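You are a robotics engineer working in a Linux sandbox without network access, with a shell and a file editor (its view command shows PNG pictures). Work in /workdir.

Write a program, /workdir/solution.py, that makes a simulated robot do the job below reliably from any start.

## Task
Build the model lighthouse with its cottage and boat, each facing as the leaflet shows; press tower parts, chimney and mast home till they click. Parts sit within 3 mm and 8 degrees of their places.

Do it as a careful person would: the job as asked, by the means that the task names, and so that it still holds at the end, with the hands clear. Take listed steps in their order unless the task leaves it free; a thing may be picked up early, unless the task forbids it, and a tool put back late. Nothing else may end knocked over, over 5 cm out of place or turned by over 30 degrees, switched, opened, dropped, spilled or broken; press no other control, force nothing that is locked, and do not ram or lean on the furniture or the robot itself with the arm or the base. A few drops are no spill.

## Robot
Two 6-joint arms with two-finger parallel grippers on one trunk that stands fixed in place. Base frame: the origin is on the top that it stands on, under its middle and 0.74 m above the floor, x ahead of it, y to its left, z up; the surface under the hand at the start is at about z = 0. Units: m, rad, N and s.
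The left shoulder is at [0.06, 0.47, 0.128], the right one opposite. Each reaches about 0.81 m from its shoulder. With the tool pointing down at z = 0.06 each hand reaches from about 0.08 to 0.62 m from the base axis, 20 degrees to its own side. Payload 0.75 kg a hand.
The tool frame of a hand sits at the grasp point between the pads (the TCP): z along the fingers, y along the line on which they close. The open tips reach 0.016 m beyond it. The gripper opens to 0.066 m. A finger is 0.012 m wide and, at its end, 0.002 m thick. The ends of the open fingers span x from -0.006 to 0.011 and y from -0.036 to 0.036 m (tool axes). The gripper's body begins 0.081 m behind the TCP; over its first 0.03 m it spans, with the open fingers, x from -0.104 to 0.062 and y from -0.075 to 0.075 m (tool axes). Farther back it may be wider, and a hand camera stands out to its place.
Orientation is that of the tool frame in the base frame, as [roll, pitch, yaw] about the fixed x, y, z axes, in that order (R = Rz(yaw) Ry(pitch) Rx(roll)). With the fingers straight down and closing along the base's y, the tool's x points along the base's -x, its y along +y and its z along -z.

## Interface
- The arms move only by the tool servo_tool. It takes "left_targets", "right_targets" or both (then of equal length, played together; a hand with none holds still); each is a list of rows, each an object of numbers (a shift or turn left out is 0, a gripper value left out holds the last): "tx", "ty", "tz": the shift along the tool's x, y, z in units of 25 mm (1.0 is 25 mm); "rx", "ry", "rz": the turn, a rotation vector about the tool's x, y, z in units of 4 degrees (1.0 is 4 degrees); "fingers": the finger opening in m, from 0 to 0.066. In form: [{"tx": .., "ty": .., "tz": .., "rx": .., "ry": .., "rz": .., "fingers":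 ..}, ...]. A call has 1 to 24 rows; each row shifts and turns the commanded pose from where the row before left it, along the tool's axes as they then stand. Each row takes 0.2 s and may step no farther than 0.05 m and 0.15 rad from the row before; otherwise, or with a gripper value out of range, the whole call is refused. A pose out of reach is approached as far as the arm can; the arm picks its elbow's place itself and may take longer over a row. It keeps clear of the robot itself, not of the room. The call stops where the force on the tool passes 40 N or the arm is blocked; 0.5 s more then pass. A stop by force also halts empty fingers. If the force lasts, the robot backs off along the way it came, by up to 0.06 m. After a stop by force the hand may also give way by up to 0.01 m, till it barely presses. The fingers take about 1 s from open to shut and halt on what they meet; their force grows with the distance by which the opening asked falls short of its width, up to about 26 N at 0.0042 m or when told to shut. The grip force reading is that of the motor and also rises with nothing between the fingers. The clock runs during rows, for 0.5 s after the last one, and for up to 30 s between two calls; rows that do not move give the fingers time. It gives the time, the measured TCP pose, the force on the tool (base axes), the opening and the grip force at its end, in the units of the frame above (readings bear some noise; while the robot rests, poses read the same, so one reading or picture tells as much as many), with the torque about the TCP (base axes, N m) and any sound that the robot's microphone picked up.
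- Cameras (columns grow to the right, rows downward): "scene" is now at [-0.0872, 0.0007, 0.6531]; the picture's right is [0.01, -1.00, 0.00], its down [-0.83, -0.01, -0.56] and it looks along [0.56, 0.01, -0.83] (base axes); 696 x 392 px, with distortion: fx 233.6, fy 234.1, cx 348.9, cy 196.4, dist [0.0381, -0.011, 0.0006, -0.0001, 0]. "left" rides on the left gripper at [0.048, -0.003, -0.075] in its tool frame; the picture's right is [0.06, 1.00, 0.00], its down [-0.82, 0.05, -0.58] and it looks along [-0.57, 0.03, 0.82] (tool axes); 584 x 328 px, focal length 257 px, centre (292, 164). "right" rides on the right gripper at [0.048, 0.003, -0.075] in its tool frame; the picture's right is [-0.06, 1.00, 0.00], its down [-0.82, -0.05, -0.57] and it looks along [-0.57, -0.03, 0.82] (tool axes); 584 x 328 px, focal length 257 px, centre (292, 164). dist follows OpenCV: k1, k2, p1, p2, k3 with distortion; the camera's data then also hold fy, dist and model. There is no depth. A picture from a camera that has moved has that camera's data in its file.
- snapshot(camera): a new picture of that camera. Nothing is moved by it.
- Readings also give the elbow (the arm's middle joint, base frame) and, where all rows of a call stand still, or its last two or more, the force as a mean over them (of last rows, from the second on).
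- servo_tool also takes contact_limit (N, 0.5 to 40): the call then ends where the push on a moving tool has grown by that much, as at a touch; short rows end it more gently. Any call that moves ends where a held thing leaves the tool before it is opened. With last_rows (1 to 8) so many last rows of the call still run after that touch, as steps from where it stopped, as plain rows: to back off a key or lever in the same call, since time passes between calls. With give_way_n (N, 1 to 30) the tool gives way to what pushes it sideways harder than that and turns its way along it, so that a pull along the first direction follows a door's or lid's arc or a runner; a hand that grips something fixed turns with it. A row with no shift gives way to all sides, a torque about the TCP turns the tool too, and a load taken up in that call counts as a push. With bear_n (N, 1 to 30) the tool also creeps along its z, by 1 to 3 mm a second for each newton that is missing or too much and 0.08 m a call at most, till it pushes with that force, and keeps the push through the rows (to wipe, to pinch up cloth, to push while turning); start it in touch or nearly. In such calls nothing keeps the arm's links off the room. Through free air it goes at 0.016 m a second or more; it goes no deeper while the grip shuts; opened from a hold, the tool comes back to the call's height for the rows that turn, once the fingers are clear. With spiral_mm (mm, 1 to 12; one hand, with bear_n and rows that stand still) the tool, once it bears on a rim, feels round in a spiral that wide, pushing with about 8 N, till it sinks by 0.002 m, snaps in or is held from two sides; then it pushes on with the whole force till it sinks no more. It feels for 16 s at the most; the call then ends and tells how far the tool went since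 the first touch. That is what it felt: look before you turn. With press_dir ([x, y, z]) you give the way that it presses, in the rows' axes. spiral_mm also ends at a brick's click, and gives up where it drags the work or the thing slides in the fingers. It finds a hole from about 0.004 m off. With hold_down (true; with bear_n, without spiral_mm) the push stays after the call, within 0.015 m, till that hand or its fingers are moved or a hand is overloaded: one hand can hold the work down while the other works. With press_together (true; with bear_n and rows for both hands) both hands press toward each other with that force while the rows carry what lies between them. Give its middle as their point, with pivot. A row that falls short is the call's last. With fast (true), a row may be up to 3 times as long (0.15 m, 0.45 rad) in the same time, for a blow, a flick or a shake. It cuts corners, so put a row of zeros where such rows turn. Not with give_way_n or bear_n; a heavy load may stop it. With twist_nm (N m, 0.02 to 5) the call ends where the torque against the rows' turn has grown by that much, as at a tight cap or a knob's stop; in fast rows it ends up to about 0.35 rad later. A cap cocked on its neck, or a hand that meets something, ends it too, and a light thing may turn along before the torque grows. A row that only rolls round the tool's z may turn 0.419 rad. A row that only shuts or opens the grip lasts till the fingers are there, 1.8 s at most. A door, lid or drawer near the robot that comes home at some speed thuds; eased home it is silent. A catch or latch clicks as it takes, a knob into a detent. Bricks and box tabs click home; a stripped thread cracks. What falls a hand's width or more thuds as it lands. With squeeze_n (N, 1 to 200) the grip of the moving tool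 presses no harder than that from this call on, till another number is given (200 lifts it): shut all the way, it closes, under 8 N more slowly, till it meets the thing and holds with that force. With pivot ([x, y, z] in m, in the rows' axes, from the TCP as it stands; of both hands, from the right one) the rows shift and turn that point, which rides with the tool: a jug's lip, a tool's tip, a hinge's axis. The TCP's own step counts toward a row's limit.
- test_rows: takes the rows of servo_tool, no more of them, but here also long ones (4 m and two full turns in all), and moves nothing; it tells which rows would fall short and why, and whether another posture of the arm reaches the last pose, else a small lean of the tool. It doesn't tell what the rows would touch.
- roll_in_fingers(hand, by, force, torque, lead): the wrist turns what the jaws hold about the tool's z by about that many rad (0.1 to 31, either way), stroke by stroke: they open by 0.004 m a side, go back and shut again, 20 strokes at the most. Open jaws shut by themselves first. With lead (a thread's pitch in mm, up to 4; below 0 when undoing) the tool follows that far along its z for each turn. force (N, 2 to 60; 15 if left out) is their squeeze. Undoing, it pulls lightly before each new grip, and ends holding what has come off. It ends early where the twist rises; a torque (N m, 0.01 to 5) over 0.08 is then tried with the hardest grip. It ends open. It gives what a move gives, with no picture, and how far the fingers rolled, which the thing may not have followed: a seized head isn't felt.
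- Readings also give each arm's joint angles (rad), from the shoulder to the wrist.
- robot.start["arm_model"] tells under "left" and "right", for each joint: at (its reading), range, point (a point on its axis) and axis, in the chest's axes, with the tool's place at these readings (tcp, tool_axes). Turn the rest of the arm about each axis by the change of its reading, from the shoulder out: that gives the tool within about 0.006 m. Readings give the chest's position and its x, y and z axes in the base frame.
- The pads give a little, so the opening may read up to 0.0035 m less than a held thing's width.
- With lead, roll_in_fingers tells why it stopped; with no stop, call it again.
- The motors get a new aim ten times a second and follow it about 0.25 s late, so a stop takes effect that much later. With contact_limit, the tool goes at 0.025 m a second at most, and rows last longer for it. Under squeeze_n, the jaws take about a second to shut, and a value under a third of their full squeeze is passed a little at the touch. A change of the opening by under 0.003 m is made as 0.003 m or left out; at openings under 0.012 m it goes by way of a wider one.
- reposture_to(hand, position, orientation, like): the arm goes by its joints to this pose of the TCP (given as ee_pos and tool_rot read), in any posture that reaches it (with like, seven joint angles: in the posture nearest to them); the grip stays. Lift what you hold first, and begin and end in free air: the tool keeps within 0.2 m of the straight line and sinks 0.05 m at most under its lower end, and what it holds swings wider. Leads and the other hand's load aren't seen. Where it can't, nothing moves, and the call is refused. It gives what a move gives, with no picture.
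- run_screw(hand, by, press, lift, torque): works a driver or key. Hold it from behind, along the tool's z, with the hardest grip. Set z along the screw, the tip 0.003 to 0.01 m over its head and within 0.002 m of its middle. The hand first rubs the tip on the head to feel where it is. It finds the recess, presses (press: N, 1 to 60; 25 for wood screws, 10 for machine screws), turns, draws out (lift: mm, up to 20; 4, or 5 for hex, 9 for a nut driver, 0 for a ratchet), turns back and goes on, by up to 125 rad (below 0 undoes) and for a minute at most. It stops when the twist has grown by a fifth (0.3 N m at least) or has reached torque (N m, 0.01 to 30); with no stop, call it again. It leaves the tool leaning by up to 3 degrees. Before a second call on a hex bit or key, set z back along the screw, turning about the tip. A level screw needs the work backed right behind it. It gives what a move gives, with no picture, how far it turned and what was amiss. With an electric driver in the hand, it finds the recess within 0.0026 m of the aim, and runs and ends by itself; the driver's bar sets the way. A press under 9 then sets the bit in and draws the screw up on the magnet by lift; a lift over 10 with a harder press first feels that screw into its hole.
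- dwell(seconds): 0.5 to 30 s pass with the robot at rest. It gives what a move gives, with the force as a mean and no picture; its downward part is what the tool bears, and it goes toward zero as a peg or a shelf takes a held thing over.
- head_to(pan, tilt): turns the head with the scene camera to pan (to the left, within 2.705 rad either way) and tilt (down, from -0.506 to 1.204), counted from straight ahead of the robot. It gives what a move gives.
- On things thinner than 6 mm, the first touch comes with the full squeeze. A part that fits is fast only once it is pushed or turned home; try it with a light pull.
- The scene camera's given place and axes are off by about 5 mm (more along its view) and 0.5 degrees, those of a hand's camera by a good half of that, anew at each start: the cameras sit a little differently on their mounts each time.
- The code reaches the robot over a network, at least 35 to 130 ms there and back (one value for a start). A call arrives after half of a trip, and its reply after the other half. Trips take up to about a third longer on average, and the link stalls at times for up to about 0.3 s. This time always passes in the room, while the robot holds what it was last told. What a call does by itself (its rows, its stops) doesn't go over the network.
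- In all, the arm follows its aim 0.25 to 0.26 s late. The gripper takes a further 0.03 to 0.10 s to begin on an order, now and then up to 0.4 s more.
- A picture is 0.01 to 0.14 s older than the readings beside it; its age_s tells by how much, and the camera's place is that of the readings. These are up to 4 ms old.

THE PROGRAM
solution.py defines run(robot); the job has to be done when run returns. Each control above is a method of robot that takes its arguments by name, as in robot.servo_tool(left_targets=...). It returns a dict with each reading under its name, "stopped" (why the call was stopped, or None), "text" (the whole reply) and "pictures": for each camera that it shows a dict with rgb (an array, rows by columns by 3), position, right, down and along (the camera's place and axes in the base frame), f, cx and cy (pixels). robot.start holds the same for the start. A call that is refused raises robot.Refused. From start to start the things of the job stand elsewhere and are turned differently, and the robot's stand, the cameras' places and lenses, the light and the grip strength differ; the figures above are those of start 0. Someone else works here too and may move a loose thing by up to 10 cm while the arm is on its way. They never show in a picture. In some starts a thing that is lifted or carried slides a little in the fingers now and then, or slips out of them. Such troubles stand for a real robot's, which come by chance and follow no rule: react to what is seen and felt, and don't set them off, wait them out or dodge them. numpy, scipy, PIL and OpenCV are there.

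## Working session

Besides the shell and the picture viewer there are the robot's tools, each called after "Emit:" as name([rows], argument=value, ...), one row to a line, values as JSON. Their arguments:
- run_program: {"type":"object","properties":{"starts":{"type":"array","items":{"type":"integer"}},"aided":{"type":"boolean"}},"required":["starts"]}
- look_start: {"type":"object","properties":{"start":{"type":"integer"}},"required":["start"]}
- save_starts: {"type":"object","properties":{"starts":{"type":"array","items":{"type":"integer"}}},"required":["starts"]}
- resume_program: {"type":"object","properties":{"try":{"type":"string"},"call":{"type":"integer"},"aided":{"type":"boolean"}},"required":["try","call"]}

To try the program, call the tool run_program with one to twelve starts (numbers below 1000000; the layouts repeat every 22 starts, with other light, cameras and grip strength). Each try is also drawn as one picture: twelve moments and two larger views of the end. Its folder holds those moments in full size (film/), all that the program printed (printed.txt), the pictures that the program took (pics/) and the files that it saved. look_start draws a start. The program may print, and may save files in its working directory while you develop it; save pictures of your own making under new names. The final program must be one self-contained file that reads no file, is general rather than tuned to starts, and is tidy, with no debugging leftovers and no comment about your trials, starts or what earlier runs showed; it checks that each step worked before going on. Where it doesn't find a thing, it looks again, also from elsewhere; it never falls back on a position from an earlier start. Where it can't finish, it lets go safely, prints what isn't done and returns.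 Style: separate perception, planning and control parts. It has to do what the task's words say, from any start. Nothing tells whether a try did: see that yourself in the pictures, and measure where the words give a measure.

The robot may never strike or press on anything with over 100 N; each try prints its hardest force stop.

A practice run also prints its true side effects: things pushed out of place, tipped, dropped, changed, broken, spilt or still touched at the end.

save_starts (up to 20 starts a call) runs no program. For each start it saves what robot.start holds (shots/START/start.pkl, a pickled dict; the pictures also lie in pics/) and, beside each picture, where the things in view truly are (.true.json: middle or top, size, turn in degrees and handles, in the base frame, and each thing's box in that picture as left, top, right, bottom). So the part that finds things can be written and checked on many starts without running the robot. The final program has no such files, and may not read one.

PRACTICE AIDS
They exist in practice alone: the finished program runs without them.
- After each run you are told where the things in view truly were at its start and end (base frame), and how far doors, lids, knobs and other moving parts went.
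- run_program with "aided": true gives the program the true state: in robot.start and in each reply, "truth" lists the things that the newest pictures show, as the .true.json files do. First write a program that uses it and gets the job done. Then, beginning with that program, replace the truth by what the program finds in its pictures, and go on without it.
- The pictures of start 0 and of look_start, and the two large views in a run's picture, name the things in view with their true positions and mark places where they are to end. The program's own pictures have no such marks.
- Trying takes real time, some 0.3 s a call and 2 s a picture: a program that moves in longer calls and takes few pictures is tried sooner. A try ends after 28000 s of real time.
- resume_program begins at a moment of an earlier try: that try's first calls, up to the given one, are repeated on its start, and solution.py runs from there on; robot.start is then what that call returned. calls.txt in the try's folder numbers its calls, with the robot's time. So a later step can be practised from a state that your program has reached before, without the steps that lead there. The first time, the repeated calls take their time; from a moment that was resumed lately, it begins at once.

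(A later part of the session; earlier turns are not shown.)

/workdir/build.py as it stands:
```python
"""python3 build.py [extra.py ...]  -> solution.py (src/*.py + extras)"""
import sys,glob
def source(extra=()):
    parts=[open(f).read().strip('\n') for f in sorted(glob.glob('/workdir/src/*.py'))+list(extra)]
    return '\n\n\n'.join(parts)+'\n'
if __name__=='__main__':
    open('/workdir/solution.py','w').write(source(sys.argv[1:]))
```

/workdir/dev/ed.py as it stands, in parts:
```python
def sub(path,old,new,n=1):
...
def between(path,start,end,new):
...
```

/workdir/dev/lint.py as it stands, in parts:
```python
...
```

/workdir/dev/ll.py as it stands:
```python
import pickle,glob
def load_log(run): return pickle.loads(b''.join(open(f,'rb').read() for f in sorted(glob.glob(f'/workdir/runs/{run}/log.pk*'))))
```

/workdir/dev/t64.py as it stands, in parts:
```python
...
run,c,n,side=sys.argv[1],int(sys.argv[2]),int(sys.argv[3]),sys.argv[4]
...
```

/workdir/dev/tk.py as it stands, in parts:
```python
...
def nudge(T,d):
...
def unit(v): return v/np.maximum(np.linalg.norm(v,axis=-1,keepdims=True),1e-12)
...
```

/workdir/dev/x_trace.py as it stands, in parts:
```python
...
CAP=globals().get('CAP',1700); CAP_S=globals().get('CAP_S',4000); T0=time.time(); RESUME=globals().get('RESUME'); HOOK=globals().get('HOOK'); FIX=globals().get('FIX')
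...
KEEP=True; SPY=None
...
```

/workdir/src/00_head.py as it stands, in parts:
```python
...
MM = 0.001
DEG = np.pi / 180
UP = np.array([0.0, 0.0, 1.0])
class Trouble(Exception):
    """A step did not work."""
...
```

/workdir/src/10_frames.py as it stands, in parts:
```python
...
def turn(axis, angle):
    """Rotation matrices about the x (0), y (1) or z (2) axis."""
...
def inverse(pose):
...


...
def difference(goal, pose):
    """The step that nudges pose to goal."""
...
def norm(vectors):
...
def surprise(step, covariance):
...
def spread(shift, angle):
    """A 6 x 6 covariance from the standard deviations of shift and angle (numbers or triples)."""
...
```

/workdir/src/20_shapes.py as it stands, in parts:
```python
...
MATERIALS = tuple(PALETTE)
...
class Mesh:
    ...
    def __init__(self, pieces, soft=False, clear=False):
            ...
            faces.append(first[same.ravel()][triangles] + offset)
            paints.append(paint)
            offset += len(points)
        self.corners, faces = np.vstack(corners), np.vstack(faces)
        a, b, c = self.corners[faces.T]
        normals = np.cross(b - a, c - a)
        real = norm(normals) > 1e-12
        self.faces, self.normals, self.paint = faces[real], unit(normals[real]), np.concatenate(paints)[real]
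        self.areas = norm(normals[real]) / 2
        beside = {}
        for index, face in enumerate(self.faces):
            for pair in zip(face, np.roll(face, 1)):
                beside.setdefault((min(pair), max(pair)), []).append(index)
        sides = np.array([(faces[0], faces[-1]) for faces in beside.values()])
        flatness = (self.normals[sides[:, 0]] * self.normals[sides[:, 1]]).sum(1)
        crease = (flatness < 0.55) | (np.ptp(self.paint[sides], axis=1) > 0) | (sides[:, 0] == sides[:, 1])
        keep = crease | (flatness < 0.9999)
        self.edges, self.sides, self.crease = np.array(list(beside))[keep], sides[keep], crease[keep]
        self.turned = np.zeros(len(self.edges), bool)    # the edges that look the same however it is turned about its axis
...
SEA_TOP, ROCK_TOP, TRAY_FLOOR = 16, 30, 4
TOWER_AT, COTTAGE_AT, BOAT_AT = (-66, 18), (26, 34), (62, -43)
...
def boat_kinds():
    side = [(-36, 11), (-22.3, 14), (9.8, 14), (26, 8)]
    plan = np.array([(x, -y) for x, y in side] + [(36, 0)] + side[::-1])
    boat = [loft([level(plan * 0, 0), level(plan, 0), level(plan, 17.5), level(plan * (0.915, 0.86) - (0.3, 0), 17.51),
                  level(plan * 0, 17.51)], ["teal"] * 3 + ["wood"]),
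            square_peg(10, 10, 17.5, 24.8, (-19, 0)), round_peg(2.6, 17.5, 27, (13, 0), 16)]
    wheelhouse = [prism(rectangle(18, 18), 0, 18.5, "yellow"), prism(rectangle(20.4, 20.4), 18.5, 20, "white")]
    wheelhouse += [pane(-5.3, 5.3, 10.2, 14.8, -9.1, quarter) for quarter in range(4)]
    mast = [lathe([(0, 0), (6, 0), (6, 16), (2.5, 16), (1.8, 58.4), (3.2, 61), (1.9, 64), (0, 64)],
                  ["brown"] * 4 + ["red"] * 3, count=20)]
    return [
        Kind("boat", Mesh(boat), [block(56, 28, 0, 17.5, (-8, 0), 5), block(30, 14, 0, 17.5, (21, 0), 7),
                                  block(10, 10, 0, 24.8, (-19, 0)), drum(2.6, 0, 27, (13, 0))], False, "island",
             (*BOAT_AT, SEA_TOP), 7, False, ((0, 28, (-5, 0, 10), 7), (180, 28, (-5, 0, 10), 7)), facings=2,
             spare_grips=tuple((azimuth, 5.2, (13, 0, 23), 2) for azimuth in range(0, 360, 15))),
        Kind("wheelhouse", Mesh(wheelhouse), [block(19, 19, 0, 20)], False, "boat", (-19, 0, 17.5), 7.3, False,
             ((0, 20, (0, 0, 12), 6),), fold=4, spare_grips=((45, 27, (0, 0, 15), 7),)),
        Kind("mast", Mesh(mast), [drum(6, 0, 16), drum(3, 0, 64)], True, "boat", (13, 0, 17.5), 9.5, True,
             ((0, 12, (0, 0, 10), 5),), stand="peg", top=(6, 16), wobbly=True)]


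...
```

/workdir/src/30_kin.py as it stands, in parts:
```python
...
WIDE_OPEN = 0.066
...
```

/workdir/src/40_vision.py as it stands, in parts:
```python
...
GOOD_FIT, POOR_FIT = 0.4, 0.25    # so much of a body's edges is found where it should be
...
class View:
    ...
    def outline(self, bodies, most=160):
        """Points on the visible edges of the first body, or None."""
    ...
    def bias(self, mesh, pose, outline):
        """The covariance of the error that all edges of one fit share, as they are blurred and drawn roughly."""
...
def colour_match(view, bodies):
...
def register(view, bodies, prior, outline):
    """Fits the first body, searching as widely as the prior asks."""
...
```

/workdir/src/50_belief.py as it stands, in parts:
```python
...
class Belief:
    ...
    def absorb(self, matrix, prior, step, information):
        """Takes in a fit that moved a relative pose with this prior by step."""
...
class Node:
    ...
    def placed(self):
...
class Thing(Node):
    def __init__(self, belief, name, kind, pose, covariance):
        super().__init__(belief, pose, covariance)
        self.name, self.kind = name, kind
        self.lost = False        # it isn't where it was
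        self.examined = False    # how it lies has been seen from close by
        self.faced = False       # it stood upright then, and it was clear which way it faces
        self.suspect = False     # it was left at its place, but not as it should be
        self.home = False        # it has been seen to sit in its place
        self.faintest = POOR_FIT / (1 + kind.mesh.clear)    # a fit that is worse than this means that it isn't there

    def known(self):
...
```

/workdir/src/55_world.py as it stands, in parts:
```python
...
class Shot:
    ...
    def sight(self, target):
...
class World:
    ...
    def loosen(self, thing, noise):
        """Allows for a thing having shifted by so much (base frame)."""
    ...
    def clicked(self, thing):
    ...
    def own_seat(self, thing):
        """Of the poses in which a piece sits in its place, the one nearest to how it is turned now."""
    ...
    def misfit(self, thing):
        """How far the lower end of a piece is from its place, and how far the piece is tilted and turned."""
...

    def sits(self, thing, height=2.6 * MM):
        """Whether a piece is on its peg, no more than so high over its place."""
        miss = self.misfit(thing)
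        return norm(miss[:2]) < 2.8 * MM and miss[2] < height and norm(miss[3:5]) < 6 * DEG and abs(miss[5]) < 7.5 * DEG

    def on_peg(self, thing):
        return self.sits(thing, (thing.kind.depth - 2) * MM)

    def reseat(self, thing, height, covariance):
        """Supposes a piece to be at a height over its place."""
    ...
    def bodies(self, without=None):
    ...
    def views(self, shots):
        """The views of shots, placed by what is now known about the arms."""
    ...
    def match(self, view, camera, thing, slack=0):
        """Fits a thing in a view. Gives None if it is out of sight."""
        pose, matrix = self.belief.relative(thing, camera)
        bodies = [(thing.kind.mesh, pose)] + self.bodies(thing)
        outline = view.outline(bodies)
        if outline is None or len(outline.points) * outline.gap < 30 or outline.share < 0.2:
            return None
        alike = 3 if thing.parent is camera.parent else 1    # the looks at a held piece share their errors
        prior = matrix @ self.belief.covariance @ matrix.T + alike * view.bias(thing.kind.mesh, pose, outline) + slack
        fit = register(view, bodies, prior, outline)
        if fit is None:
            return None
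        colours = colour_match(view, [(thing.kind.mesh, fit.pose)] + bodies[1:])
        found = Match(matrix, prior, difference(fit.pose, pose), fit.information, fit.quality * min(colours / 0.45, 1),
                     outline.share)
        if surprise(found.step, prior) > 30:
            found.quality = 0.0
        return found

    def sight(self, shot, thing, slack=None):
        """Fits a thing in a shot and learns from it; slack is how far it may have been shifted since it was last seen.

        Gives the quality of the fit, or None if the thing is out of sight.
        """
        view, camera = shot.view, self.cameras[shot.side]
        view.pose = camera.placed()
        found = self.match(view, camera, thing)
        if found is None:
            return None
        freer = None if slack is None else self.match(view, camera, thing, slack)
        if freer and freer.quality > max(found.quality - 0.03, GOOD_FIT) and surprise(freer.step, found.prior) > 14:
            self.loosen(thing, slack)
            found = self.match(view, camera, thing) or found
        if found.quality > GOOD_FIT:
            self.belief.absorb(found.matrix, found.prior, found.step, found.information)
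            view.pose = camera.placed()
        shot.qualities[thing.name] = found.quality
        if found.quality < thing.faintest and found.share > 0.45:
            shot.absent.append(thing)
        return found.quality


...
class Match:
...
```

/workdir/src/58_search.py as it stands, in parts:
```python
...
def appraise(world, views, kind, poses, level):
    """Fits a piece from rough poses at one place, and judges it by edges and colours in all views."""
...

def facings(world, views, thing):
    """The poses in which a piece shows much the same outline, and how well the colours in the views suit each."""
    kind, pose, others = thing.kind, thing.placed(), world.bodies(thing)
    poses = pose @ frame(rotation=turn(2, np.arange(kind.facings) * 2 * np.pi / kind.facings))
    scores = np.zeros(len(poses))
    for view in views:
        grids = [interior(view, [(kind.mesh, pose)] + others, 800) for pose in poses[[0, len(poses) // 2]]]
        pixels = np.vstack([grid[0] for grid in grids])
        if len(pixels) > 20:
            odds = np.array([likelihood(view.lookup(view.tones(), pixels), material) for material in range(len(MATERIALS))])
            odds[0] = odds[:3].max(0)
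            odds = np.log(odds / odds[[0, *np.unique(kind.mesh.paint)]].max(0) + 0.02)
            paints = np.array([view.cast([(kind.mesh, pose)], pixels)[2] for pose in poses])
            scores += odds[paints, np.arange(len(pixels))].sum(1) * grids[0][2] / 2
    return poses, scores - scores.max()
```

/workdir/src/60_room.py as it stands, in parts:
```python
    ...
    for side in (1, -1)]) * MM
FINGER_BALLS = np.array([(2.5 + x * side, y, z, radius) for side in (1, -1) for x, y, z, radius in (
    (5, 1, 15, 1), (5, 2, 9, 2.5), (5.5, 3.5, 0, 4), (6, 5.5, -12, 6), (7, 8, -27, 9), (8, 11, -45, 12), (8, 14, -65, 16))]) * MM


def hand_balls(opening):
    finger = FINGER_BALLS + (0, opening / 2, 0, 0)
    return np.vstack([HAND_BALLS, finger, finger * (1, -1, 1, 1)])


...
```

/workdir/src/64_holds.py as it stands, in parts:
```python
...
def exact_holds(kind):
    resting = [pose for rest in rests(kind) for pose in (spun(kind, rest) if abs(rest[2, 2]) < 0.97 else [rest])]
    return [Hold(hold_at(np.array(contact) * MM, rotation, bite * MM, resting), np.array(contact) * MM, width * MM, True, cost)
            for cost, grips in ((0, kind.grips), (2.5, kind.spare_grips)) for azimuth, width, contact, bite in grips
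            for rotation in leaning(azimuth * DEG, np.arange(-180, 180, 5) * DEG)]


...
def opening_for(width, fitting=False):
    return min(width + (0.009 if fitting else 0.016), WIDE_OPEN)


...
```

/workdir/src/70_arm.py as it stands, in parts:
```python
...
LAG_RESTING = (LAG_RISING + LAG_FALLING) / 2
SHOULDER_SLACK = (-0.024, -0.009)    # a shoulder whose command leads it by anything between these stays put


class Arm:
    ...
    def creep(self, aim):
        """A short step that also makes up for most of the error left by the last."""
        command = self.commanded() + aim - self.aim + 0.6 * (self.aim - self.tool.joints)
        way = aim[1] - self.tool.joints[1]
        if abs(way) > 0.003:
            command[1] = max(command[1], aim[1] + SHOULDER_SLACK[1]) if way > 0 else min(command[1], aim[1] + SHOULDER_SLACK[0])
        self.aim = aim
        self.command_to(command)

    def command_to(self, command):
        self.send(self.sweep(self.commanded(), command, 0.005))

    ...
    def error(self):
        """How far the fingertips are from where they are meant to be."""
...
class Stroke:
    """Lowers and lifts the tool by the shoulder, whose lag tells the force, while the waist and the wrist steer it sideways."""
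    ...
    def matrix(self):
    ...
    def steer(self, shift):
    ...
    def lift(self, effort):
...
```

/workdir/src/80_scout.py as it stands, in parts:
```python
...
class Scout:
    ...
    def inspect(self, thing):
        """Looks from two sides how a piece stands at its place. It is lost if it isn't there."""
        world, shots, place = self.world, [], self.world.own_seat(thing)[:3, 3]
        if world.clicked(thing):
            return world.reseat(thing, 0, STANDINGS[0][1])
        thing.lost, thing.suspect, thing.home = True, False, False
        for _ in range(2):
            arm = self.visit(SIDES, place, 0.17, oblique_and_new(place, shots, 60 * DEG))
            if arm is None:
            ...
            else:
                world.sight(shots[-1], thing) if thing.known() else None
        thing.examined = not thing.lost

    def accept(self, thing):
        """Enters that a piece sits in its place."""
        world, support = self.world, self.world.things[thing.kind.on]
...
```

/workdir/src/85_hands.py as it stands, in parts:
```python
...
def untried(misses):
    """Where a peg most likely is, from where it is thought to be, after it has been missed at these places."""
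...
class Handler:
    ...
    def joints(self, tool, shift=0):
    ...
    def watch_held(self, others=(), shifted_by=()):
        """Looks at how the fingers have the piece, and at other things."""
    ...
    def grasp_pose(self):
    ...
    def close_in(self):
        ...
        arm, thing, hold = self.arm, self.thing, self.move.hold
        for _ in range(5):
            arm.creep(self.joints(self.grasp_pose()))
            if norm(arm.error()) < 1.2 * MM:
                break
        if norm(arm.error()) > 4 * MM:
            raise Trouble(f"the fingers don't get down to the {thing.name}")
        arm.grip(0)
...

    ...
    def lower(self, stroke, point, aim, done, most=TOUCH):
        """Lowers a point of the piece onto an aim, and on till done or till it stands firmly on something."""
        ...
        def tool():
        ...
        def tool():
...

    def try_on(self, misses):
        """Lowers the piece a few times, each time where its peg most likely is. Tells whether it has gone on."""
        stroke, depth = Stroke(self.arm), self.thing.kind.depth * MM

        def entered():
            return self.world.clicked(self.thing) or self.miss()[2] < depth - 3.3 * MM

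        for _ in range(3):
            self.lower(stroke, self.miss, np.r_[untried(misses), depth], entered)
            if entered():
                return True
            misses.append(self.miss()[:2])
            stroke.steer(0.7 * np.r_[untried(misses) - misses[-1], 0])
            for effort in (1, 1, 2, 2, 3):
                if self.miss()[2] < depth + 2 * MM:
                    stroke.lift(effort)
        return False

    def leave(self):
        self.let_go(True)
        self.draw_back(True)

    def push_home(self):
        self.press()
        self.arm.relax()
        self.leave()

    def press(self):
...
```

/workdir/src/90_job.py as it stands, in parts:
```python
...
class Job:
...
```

```bash
cd /workdir && cat > /tmp/e1.py <<'EOF'
from ed import *
sub('20','''             (*BOAT_AT, SEA_TOP), 7, False''','''             (BOAT_AT[0] + 2, BOAT_AT[1], SEA_TOP), 7, False''')
sub('20','''        self.areas = norm(normals[real]) / 2
''','''        self.areas = norm(normals[real]) / 2
        self.pale = MATERIALS[np.bincount(self.paint, self.areas).argmax()] in ("white", "glass")    # it takes on the colours around it
''')
sub('50','''        self.faintest = POOR''','''        self.clarity = 1.0       # the quality of its last good fit
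        self.faintest = POOR''')
between('55','''        if outline is None or len(outline.points) * outline.gap < 30''','''        if surprise(found.step, prior) > 30''','''        length = 0 if outline is None else len(outline.points) * outline.gap
        if length < 30 or (length < 150 and outline.share < 0.2):
            return None
        held = thing.parent is camera.parent    # the looks at a held piece share their errors, and the hand shades it
        prior = matrix @ self.belief.covariance @ matrix.T + (1 + 2 * held) * view.bias(thing.kind.mesh, pose, outline) + slack
        fit = register(view, bodies, prior, outline)
        if fit is None:
            return None
        colours = 1 if held else colour_match(view, [(thing.kind.mesh, fit.pose)] + bodies[1:]) / 0.45
        found = Match(matrix, prior, difference(fit.pose, pose), fit.information,
                      fit.quality * np.clip(colours, 0.6 * thing.kind.mesh.pale, 1), outline.share)
''')
between('55','''        if freer and freer.quality > max(''','''        shot.qualities[thing.name]''','''        if freer and surprise(freer.step, found.prior) > 14:
            steady = thing.parent is camera.parent and found.quality > thing.clarity - 0.06
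            lead = 0.2 if steady and surprise(freer.step - found.step, found.prior) > 14 else -0.03
            if freer.quality > max(found.quality + lead, GOOD_FIT):
                self.loosen(thing, slack)
                found = self.match(view, camera, thing) or found
        if found.quality > GOOD_FIT:
            self.belief.absorb(found.matrix, found.prior, found.step, found.information)
            view.pose, thing.clarity = camera.placed(), found.quality
''')
sub('58','''def facings(world, views, thing):''','''def reconsider(world, views, thing):
    """Tries whether the views are better explained by a piece that stands askew at its place."""
    kind, seat, lost, thing.lost = thing.kind, world.own_seat(thing), thing.lost, True
    steps = [np.r_[UP * height * MM, turn(2, azimuth * DEG)[:, 0] * 18 * DEG]
             for height in (kind.depth / 2, kind.depth) for azimuth in range(0, 360, 45)]
    askew = appraise(world, views, kind, [nudge(seat, step) for step in steps], False)
    if askew.score > max(appraise(world, views, kind, [thing.placed()], True).score + 0.08, 0.4):
        world.reseat(thing, 0, spread(1.5 * MM, 3 * DEG))
        thing.pose, lost = inverse(thing.parent.placed()) @ askew.pose, False
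    thing.lost = lost


def facings(world, views, thing):''')
sub('80','''                world.sight(shots[-1], thing) if thing.known() else None
        thing.examined = not thing.lost
''','''                world.sight(shots[-1], thing) if thing.known() else None
        if any(shot.qualities.get(thing.name, 1) < 0.5 for shot in shots):
            reconsider(world, world.views(shots), thing)
        thing.examined = not thing.lost
''')
between('60','FINGER_BALLS = ','\n\n\ndef hand_balls','''FINGER_BALLS = np.array([(2.5 + x * side, y, z, radius) for side in (1, -1) for x, y, z, radius in (
    (5, 1, 15, 1), (5, 2.3, 9, 2.5), (5.7, 5, 0, 4), (6, 5.5, -12, 6), (7, 8, -27, 9), (8, 11, -45, 12), (8, 14, -65, 16),
    (8, 10, -10, 3.5), (9.5, 14, -20, 4.5), (11, 18, -31, 5.5), (12.5, 22, -43, 6.5))]) * MM''')
sub('64','((0, kind.grips), (2.5, kind.spare_grips))','((0, kind.grips), (4, kind.spare_grips))')
sub('64','''    return min(width + (0.009 if fitting else 0.016), WIDE_OPEN)''','''    return min(width + (np.clip(0.4 * width, 0.005, 0.009) if fitting else 0.016), WIDE_OPEN)''')
sub('70','''        self.aim = aim
        self.command_to(command)
''','''        self.aim = aim
        self.command_to(command)
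        if command[1] - self.tool.joints[1] > SHOULDER_BLOCKED:
            raise Trouble(f"something is in the way of the {self.side} hand")
''')
sub('70','''anything between these stays put
''','''anything between these stays put
SHOULDER_BLOCKED = 0.012             # one that lags by more than this bears on something
''')
sub('85','''        for _ in range(5):
            arm.creep(self.joints(self.grasp_pose()))
            if norm(arm.error()) < 1.2 * MM:
                break
        if norm(arm.error()) > 4 * MM:
            raise''','''        for enough in np.array([1.2, 1.4, 1.8, 2.2, 2.8, 3.5, 5.5]) * MM:
            arm.creep(self.joints(self.grasp_pose()))
            if norm(arm.error()) < enough:
                break
        else:
            raise''')
between('85','''    def try_on(self, misses):''','''    def leave(self):''','''    def try_on(self, misses):
        """Lowers the piece a few times, each time where its peg most likely is. Tells whether it has gone on."""
        world, thing, stroke, depth = self.world, self.thing, Stroke(self.arm), self.thing.kind.depth * MM

        def entered():
            return world.clicked(thing) or self.miss()[2] < depth - 3.3 * MM

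        for _ in range(3):
            self.lower(stroke, self.miss, np.r_[untried(misses), depth], entered)
            if world.clicked(thing):
                return True
            misses.append(self.miss()[:2])
            self.watch_held()
            tilt = world.misfit(thing)[3:] * (1, 1, 0)
            if entered() and norm(tilt) < 8 * DEG:
                return True
            if norm(tilt) > 4 * DEG:    # it has tipped away from the peg
                misses.append(misses[-1] + 1.5 * MM * unit(np.cross(tilt, UP))[:2])
            stroke.steer(0.7 * np.r_[untried(misses) - self.miss()[:2], 0] * (not entered()))
            for effort in (1, 1, 2, 2, 3):
                if self.miss()[2] < depth + 2 * MM:
                    stroke.lift(effort)
            if norm(tilt) > 4 * DEG:
                break
        return False

''')
sub('20','''fold=4, spare_grips=((45, 27, (0, 0, 15), 7),)),''','''fold=4, spare_grips=((45, 27, (0, 0, 15), 7),), top=(0, 20)),''')
sub('55','''    def sits(self, thing, height=2.6 * MM):
        """Whether a piece is on its peg, no more than so high over its place."""
        miss = self.misfit(thing)
        return norm(miss[:2]) < 2.8 * MM and miss[2] < height and norm(miss[3:5]) < 6 * DEG and abs(miss[5]) < 7.5 * DEG

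    def on_peg(self, thing):
        return self.sits(thing, (thing.kind.depth - 2) * MM)
''','''    def sits(self, thing, height=2.6 * MM, tilt=6 * DEG):
        """Whether a piece is on its peg, no more than so high over its place and so much tilted."""
        miss = self.misfit(thing)
        return norm(miss[:2]) < 2.8 * MM and miss[2] < height and norm(miss[3:5]) < tilt and abs(miss[5]) < 7.5 * DEG

    def on_peg(self, thing):
        return self.sits(thing, (thing.kind.depth - 2) * MM) or self.sits(thing, (thing.kind.depth - 4) * MM, 16 * DEG)
''')
EOF
PYTHONPATH=dev python3 /tmp/e1.py; python3 build.py; python3 dev/lint.py; python3 dev/t64.py 037_start9 1408 1395 right | grep island; python3 dev/t64.py 037_start20 1812 1807 right | grep wheel
cat > dev/t65.py <<'EOF'
"""replays logged replies from a checkpoint through the present code till the calls differ. t65 run ck ncalls"""
import sys,os,glob
os.makedirs('/tmp/rp',exist_ok=True); os.chdir('/tmp/rp'); [os.remove(f) for f in glob.glob('*.jpg')]
for _f in sorted(glob.glob('/workdir/src/*.py')): exec(compile(open(_f).read(),_f,'exec'))
from ll import load_log
run_,c,cnt=sys.argv[1],int(sys.argv[2]),int(sys.argv[3]); ST,LL=load_log(run_); LL=[l for l in LL if l[2] is not None]
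RESUME=(run_,c); CAP=c+cnt
def FIX(job):
    for t in job.world.things.values(): t.__dict__.setdefault('clarity',1.)
exec(open('/workdir/dev/x_trace.py').read()); KEEP=False
class Fake:
    start=ST; i=c
    class Refused(Exception): pass
    def __getattr__(s,name):
        def call(**k):
            if LL[s.i][0]!=name or (name=='snapshot' and k!=LL[s.i][1]): raise SystemError('diverged at %d'%s.i)
            s.i+=1; return LL[s.i-1][2]
        return call
Job.wind_up=lambda s:0
import contextlib
with contextlib.redirect_stdout(io.StringIO()): run(Fake())
print(''.join(l[:150].rstrip()+'\n' for l in open('log.txt') if l.split() and (l.split()[0] in('look','==','examined','sits','TROUBLE','recognised') or 'Error' in l.split()[0])))
EOF
python3 dev/t65.py 037_start20 818 11; python3 dev/t65.py 037_start18 504 9;  python3 dev/t65.py 037_start15 722 7; python3 dev/t65.py 037_start15 952 7; python3 dev/t65.py 037_start20 743 49 | tail -7; ls runs/037_start4/ck00*
```

```text
unused heading
unused wrap
lines 2805 longest 150
island [(52, [10.0, -32.0, -10.0, 4.0], 7.2), (46, [8.0, -24.0, 9.0, 2.0], 9.7), (53, [12.0, -35.0, -20.0, 4.0], 9.7)]
wheelhouse [(25, [8.0, 16.0, 0.0, 4.0], 0.1), (26, [8.0, 16.0, -12.0, 6.0], 3.1), (30, [10.0, 20.0, -10.0, 4.0], 3.5)]
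== 818 inspect cottage
  look 822 l islan 0.59 st 0.72
  look 829 r islan 0.60 cotta 0.39 foot 0.85 ft 0.89  err[-2.3 6.6 -1.5] yaw 1 tilt 18/0
  examined True [1.0 -5.7 6.1 | 17.6 3.9 -0.9]
  sits cottage False [1.0 -5.7 6.1 | 17.6 3.9 -0.9]
== 829 pick cottage left exact w52 lean 42 at [0.551 0.028 0.058] q [ 0.63  0.88  0.92  0.57  0.89 -1.09]
SystemError: dev cap

== 504 inspect gallery
  look 507 r nwr 0.72 nrr 0.97 wwr 0.92
  look 513 l nwr 0.87 galle 0.35 nrr 0.97 wwr 0.78 st 0.89  err[-0.9 -2.8 5.1] tilt 23/16
  examined True [-1.7 -0.5 8.3 | -17.3 14.2 -0.2]
TROUBLE 513 no arm can bring the gallery to its place
== 513 inspect gallery
SystemError: dev cap

== 722 inspect narrow white ring
  look 726 r islan 0.93 nrr 0.42 wwr 0.60 wrr 0.88 st 0.97
  look 729 r islan 0.80 nrr 0.89 nwr 0.38 wwr 0.32 wrr 0.86  err[-3.3 -0.1 0.7] tilt 0/2
  examined True [-1.8 -0.0 2.7 | -0.1 -1.6 0.0]
== 729 press again narrow white ring
== 729 pick narrow white ring right top w0 lean 36 at [ 0.549 -0.129  0.235] q [ 0.61  0.44  1.05 -0.02  1.04  0.07]
SystemError: dev cap

== 952 inspect glass
  look 956 r galle 0.48 nwr 0.68 beaco 0.00! nrr 0.86 wwr 0.43
  look 959 r islan 0.89 galle 0.70 glass 0.32 nwr 0.48 nrr 0.88 wwr 0.34  err[-2.7 -0.1 0.6] tilt 0/1
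  examined True [-1.0 -0.1 2.0 | 0.1 -1.2 -0.0]
== 959 press again glass
== 959 pick glass right exact w31 lean 41 at [ 0.552 -0.129  0.251] q [ 0.6   0.4   1.11 -0.01  0.94  0.05]
SystemError: dev cap

  recognised 0.69 True
  look 751 l islan 0.80 ft 0.93  err[-4.1 0.3 -0.4] yaw 1 tilt 0/0
  recognised 0.67 True
  examined True  err[-4.5 -0.7 -0.2] yaw 1 tilt 0/0
== 751 pick cottage left exact w52 lean 40 at [0.425 0.144 0.024] q [ 0.5   0.62  1.53  0.71  1.15 -1.98]
SystemError: diverged at 753

runs/037_start4/ck0047.pkl
```

```bash
cd /workdir; ls; ls dev; wc -l src/*.py; cat dev/x5.py; cat dev/t16.py
```

```text
build.py
cases
dev
pics
runs
shots
solution.py
src
start0
tab.py
up.py
__pycache__
aid.py
ba.py
cams.pkl
cs.py
ed.py
ex.py
fix0.pkl
fix1.pkl
fix10.pkl
fix11.pkl
fix2.pkl
fix3.pkl
fix4.pkl
fix5.pkl
fix6.pkl
fix7.pkl
fix8.pkl
fix9.pkl
lib.py
lint.py
ll.py
objs.pkl
pal.py
par.json
par.sh
pl.sh
plot.py
rect.py
replay.py
rp.py
rx.py
shapes.py
sm.py
t1.py
t10.py
t11.py
t12.py
t13.py
t14.py
t15.py
t16.py
t17.py
t18.py
t19.py
t2.py
t20.py
t21.py
t22.py
t23.py
t24.py
t25.py
t26.py
t27.py
t28.py
t29.py
t3.py
t30.py
t31.py
t32.py
t33.py
t34.py
t35.py
t36.py
t37.py
t38.py
t39.py
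t4.py
t40.py
t41.py
t42.py
t43.py
t44.py
t45.py
t46.py
t47.py
t48.py
t49.py
t5.py
t50.py
t51.py
t52.py
t53.py
t54.py
t55.py
t56.py
t57.py
t58.py
t59.py
t6.py
t60.py
t61.py
t62.py
t63.py
t64.py
t65.py
t7.py
t8.py
t8b.py
t9.py
tk.py
x1.py
x2.py
x3.py
x4.py
x5.py
x6.py
x7.py
x8.py
x9.py
x_common.py
x_spy.py
x_trace.py
    31 src/00_head.py
    78 src/10_frames.py
   328 src/20_shapes.py
    67 src/30_kin.py
   322 src/40_vision.py
   159 src/50_belief.py
   250 src/55_world.py
   221 src/58_search.py
   174 src/60_room.py
   300 src/64_holds.py
   166 src/70_arm.py
   251 src/80_scout.py
   302 src/85_hands.py
   156 src/90_job.py
  2805 total
CAP=2200; CAP_S=12000
exec(open('/workdir/dev/x_trace.py').read())
from t17 import *
def chain(w,k,seat):
    w.things[k.name].faced=True
    th=w.things[k.name]; out=''
    for i in range(6):
        m=plan_move(w,th); out+='*'*(m.thing is not th)+(m.side[0].upper() if m.hold.exact else m.side[0])+"'"*(m.hold.exact and m.hold.cost>0)
        if i==0: q=w.tools[m.side].joints_for(m.source@m.hold.tool); out='(%d e%.2f)'%(lean_of(m.source@m.hold.tool),q[2])*bool(q[2]<.7)+out
        if m.final: return out,m
        w.put(m.thing.name,m.thing.kind,m.target,spread(MM,DEG))
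    raise Trouble
for n in map(int,sys.argv[1:]):
    w,T=setup(n); out=[]
    for k in PARTS:
        seat=seat_of(w,k)
        if k.name in T and (os.environ.get('ALL') or PARTS.index(k)>8):
            t=time.time()
            try:
                c,m=chain(w,k,seat); q=w.tools[m.side].joints_for(m.target@m.hold.tool)
                out.append('%s %s%d'%(k.name[:4]+k.name[-8:-5]*(' ' in k.name),c,round(lean_of(m.target@m.hold.tool)))+' e%.2f'%q[2]*bool(q[2]<.7)+' r%.1f'%q[3]*bool(abs(q[3])>1)+' %.0fs'%(time.time()-t)*(time.time()-t>9))
            except Trouble as e: out.append(k.name+' FAIL')
        w.belief.attach(w.put(k.name,k,seat,spread(MM,DEG)),w.things[k.on],spread(0,0))
    print(n,' | '.join(out),flush=True)
```

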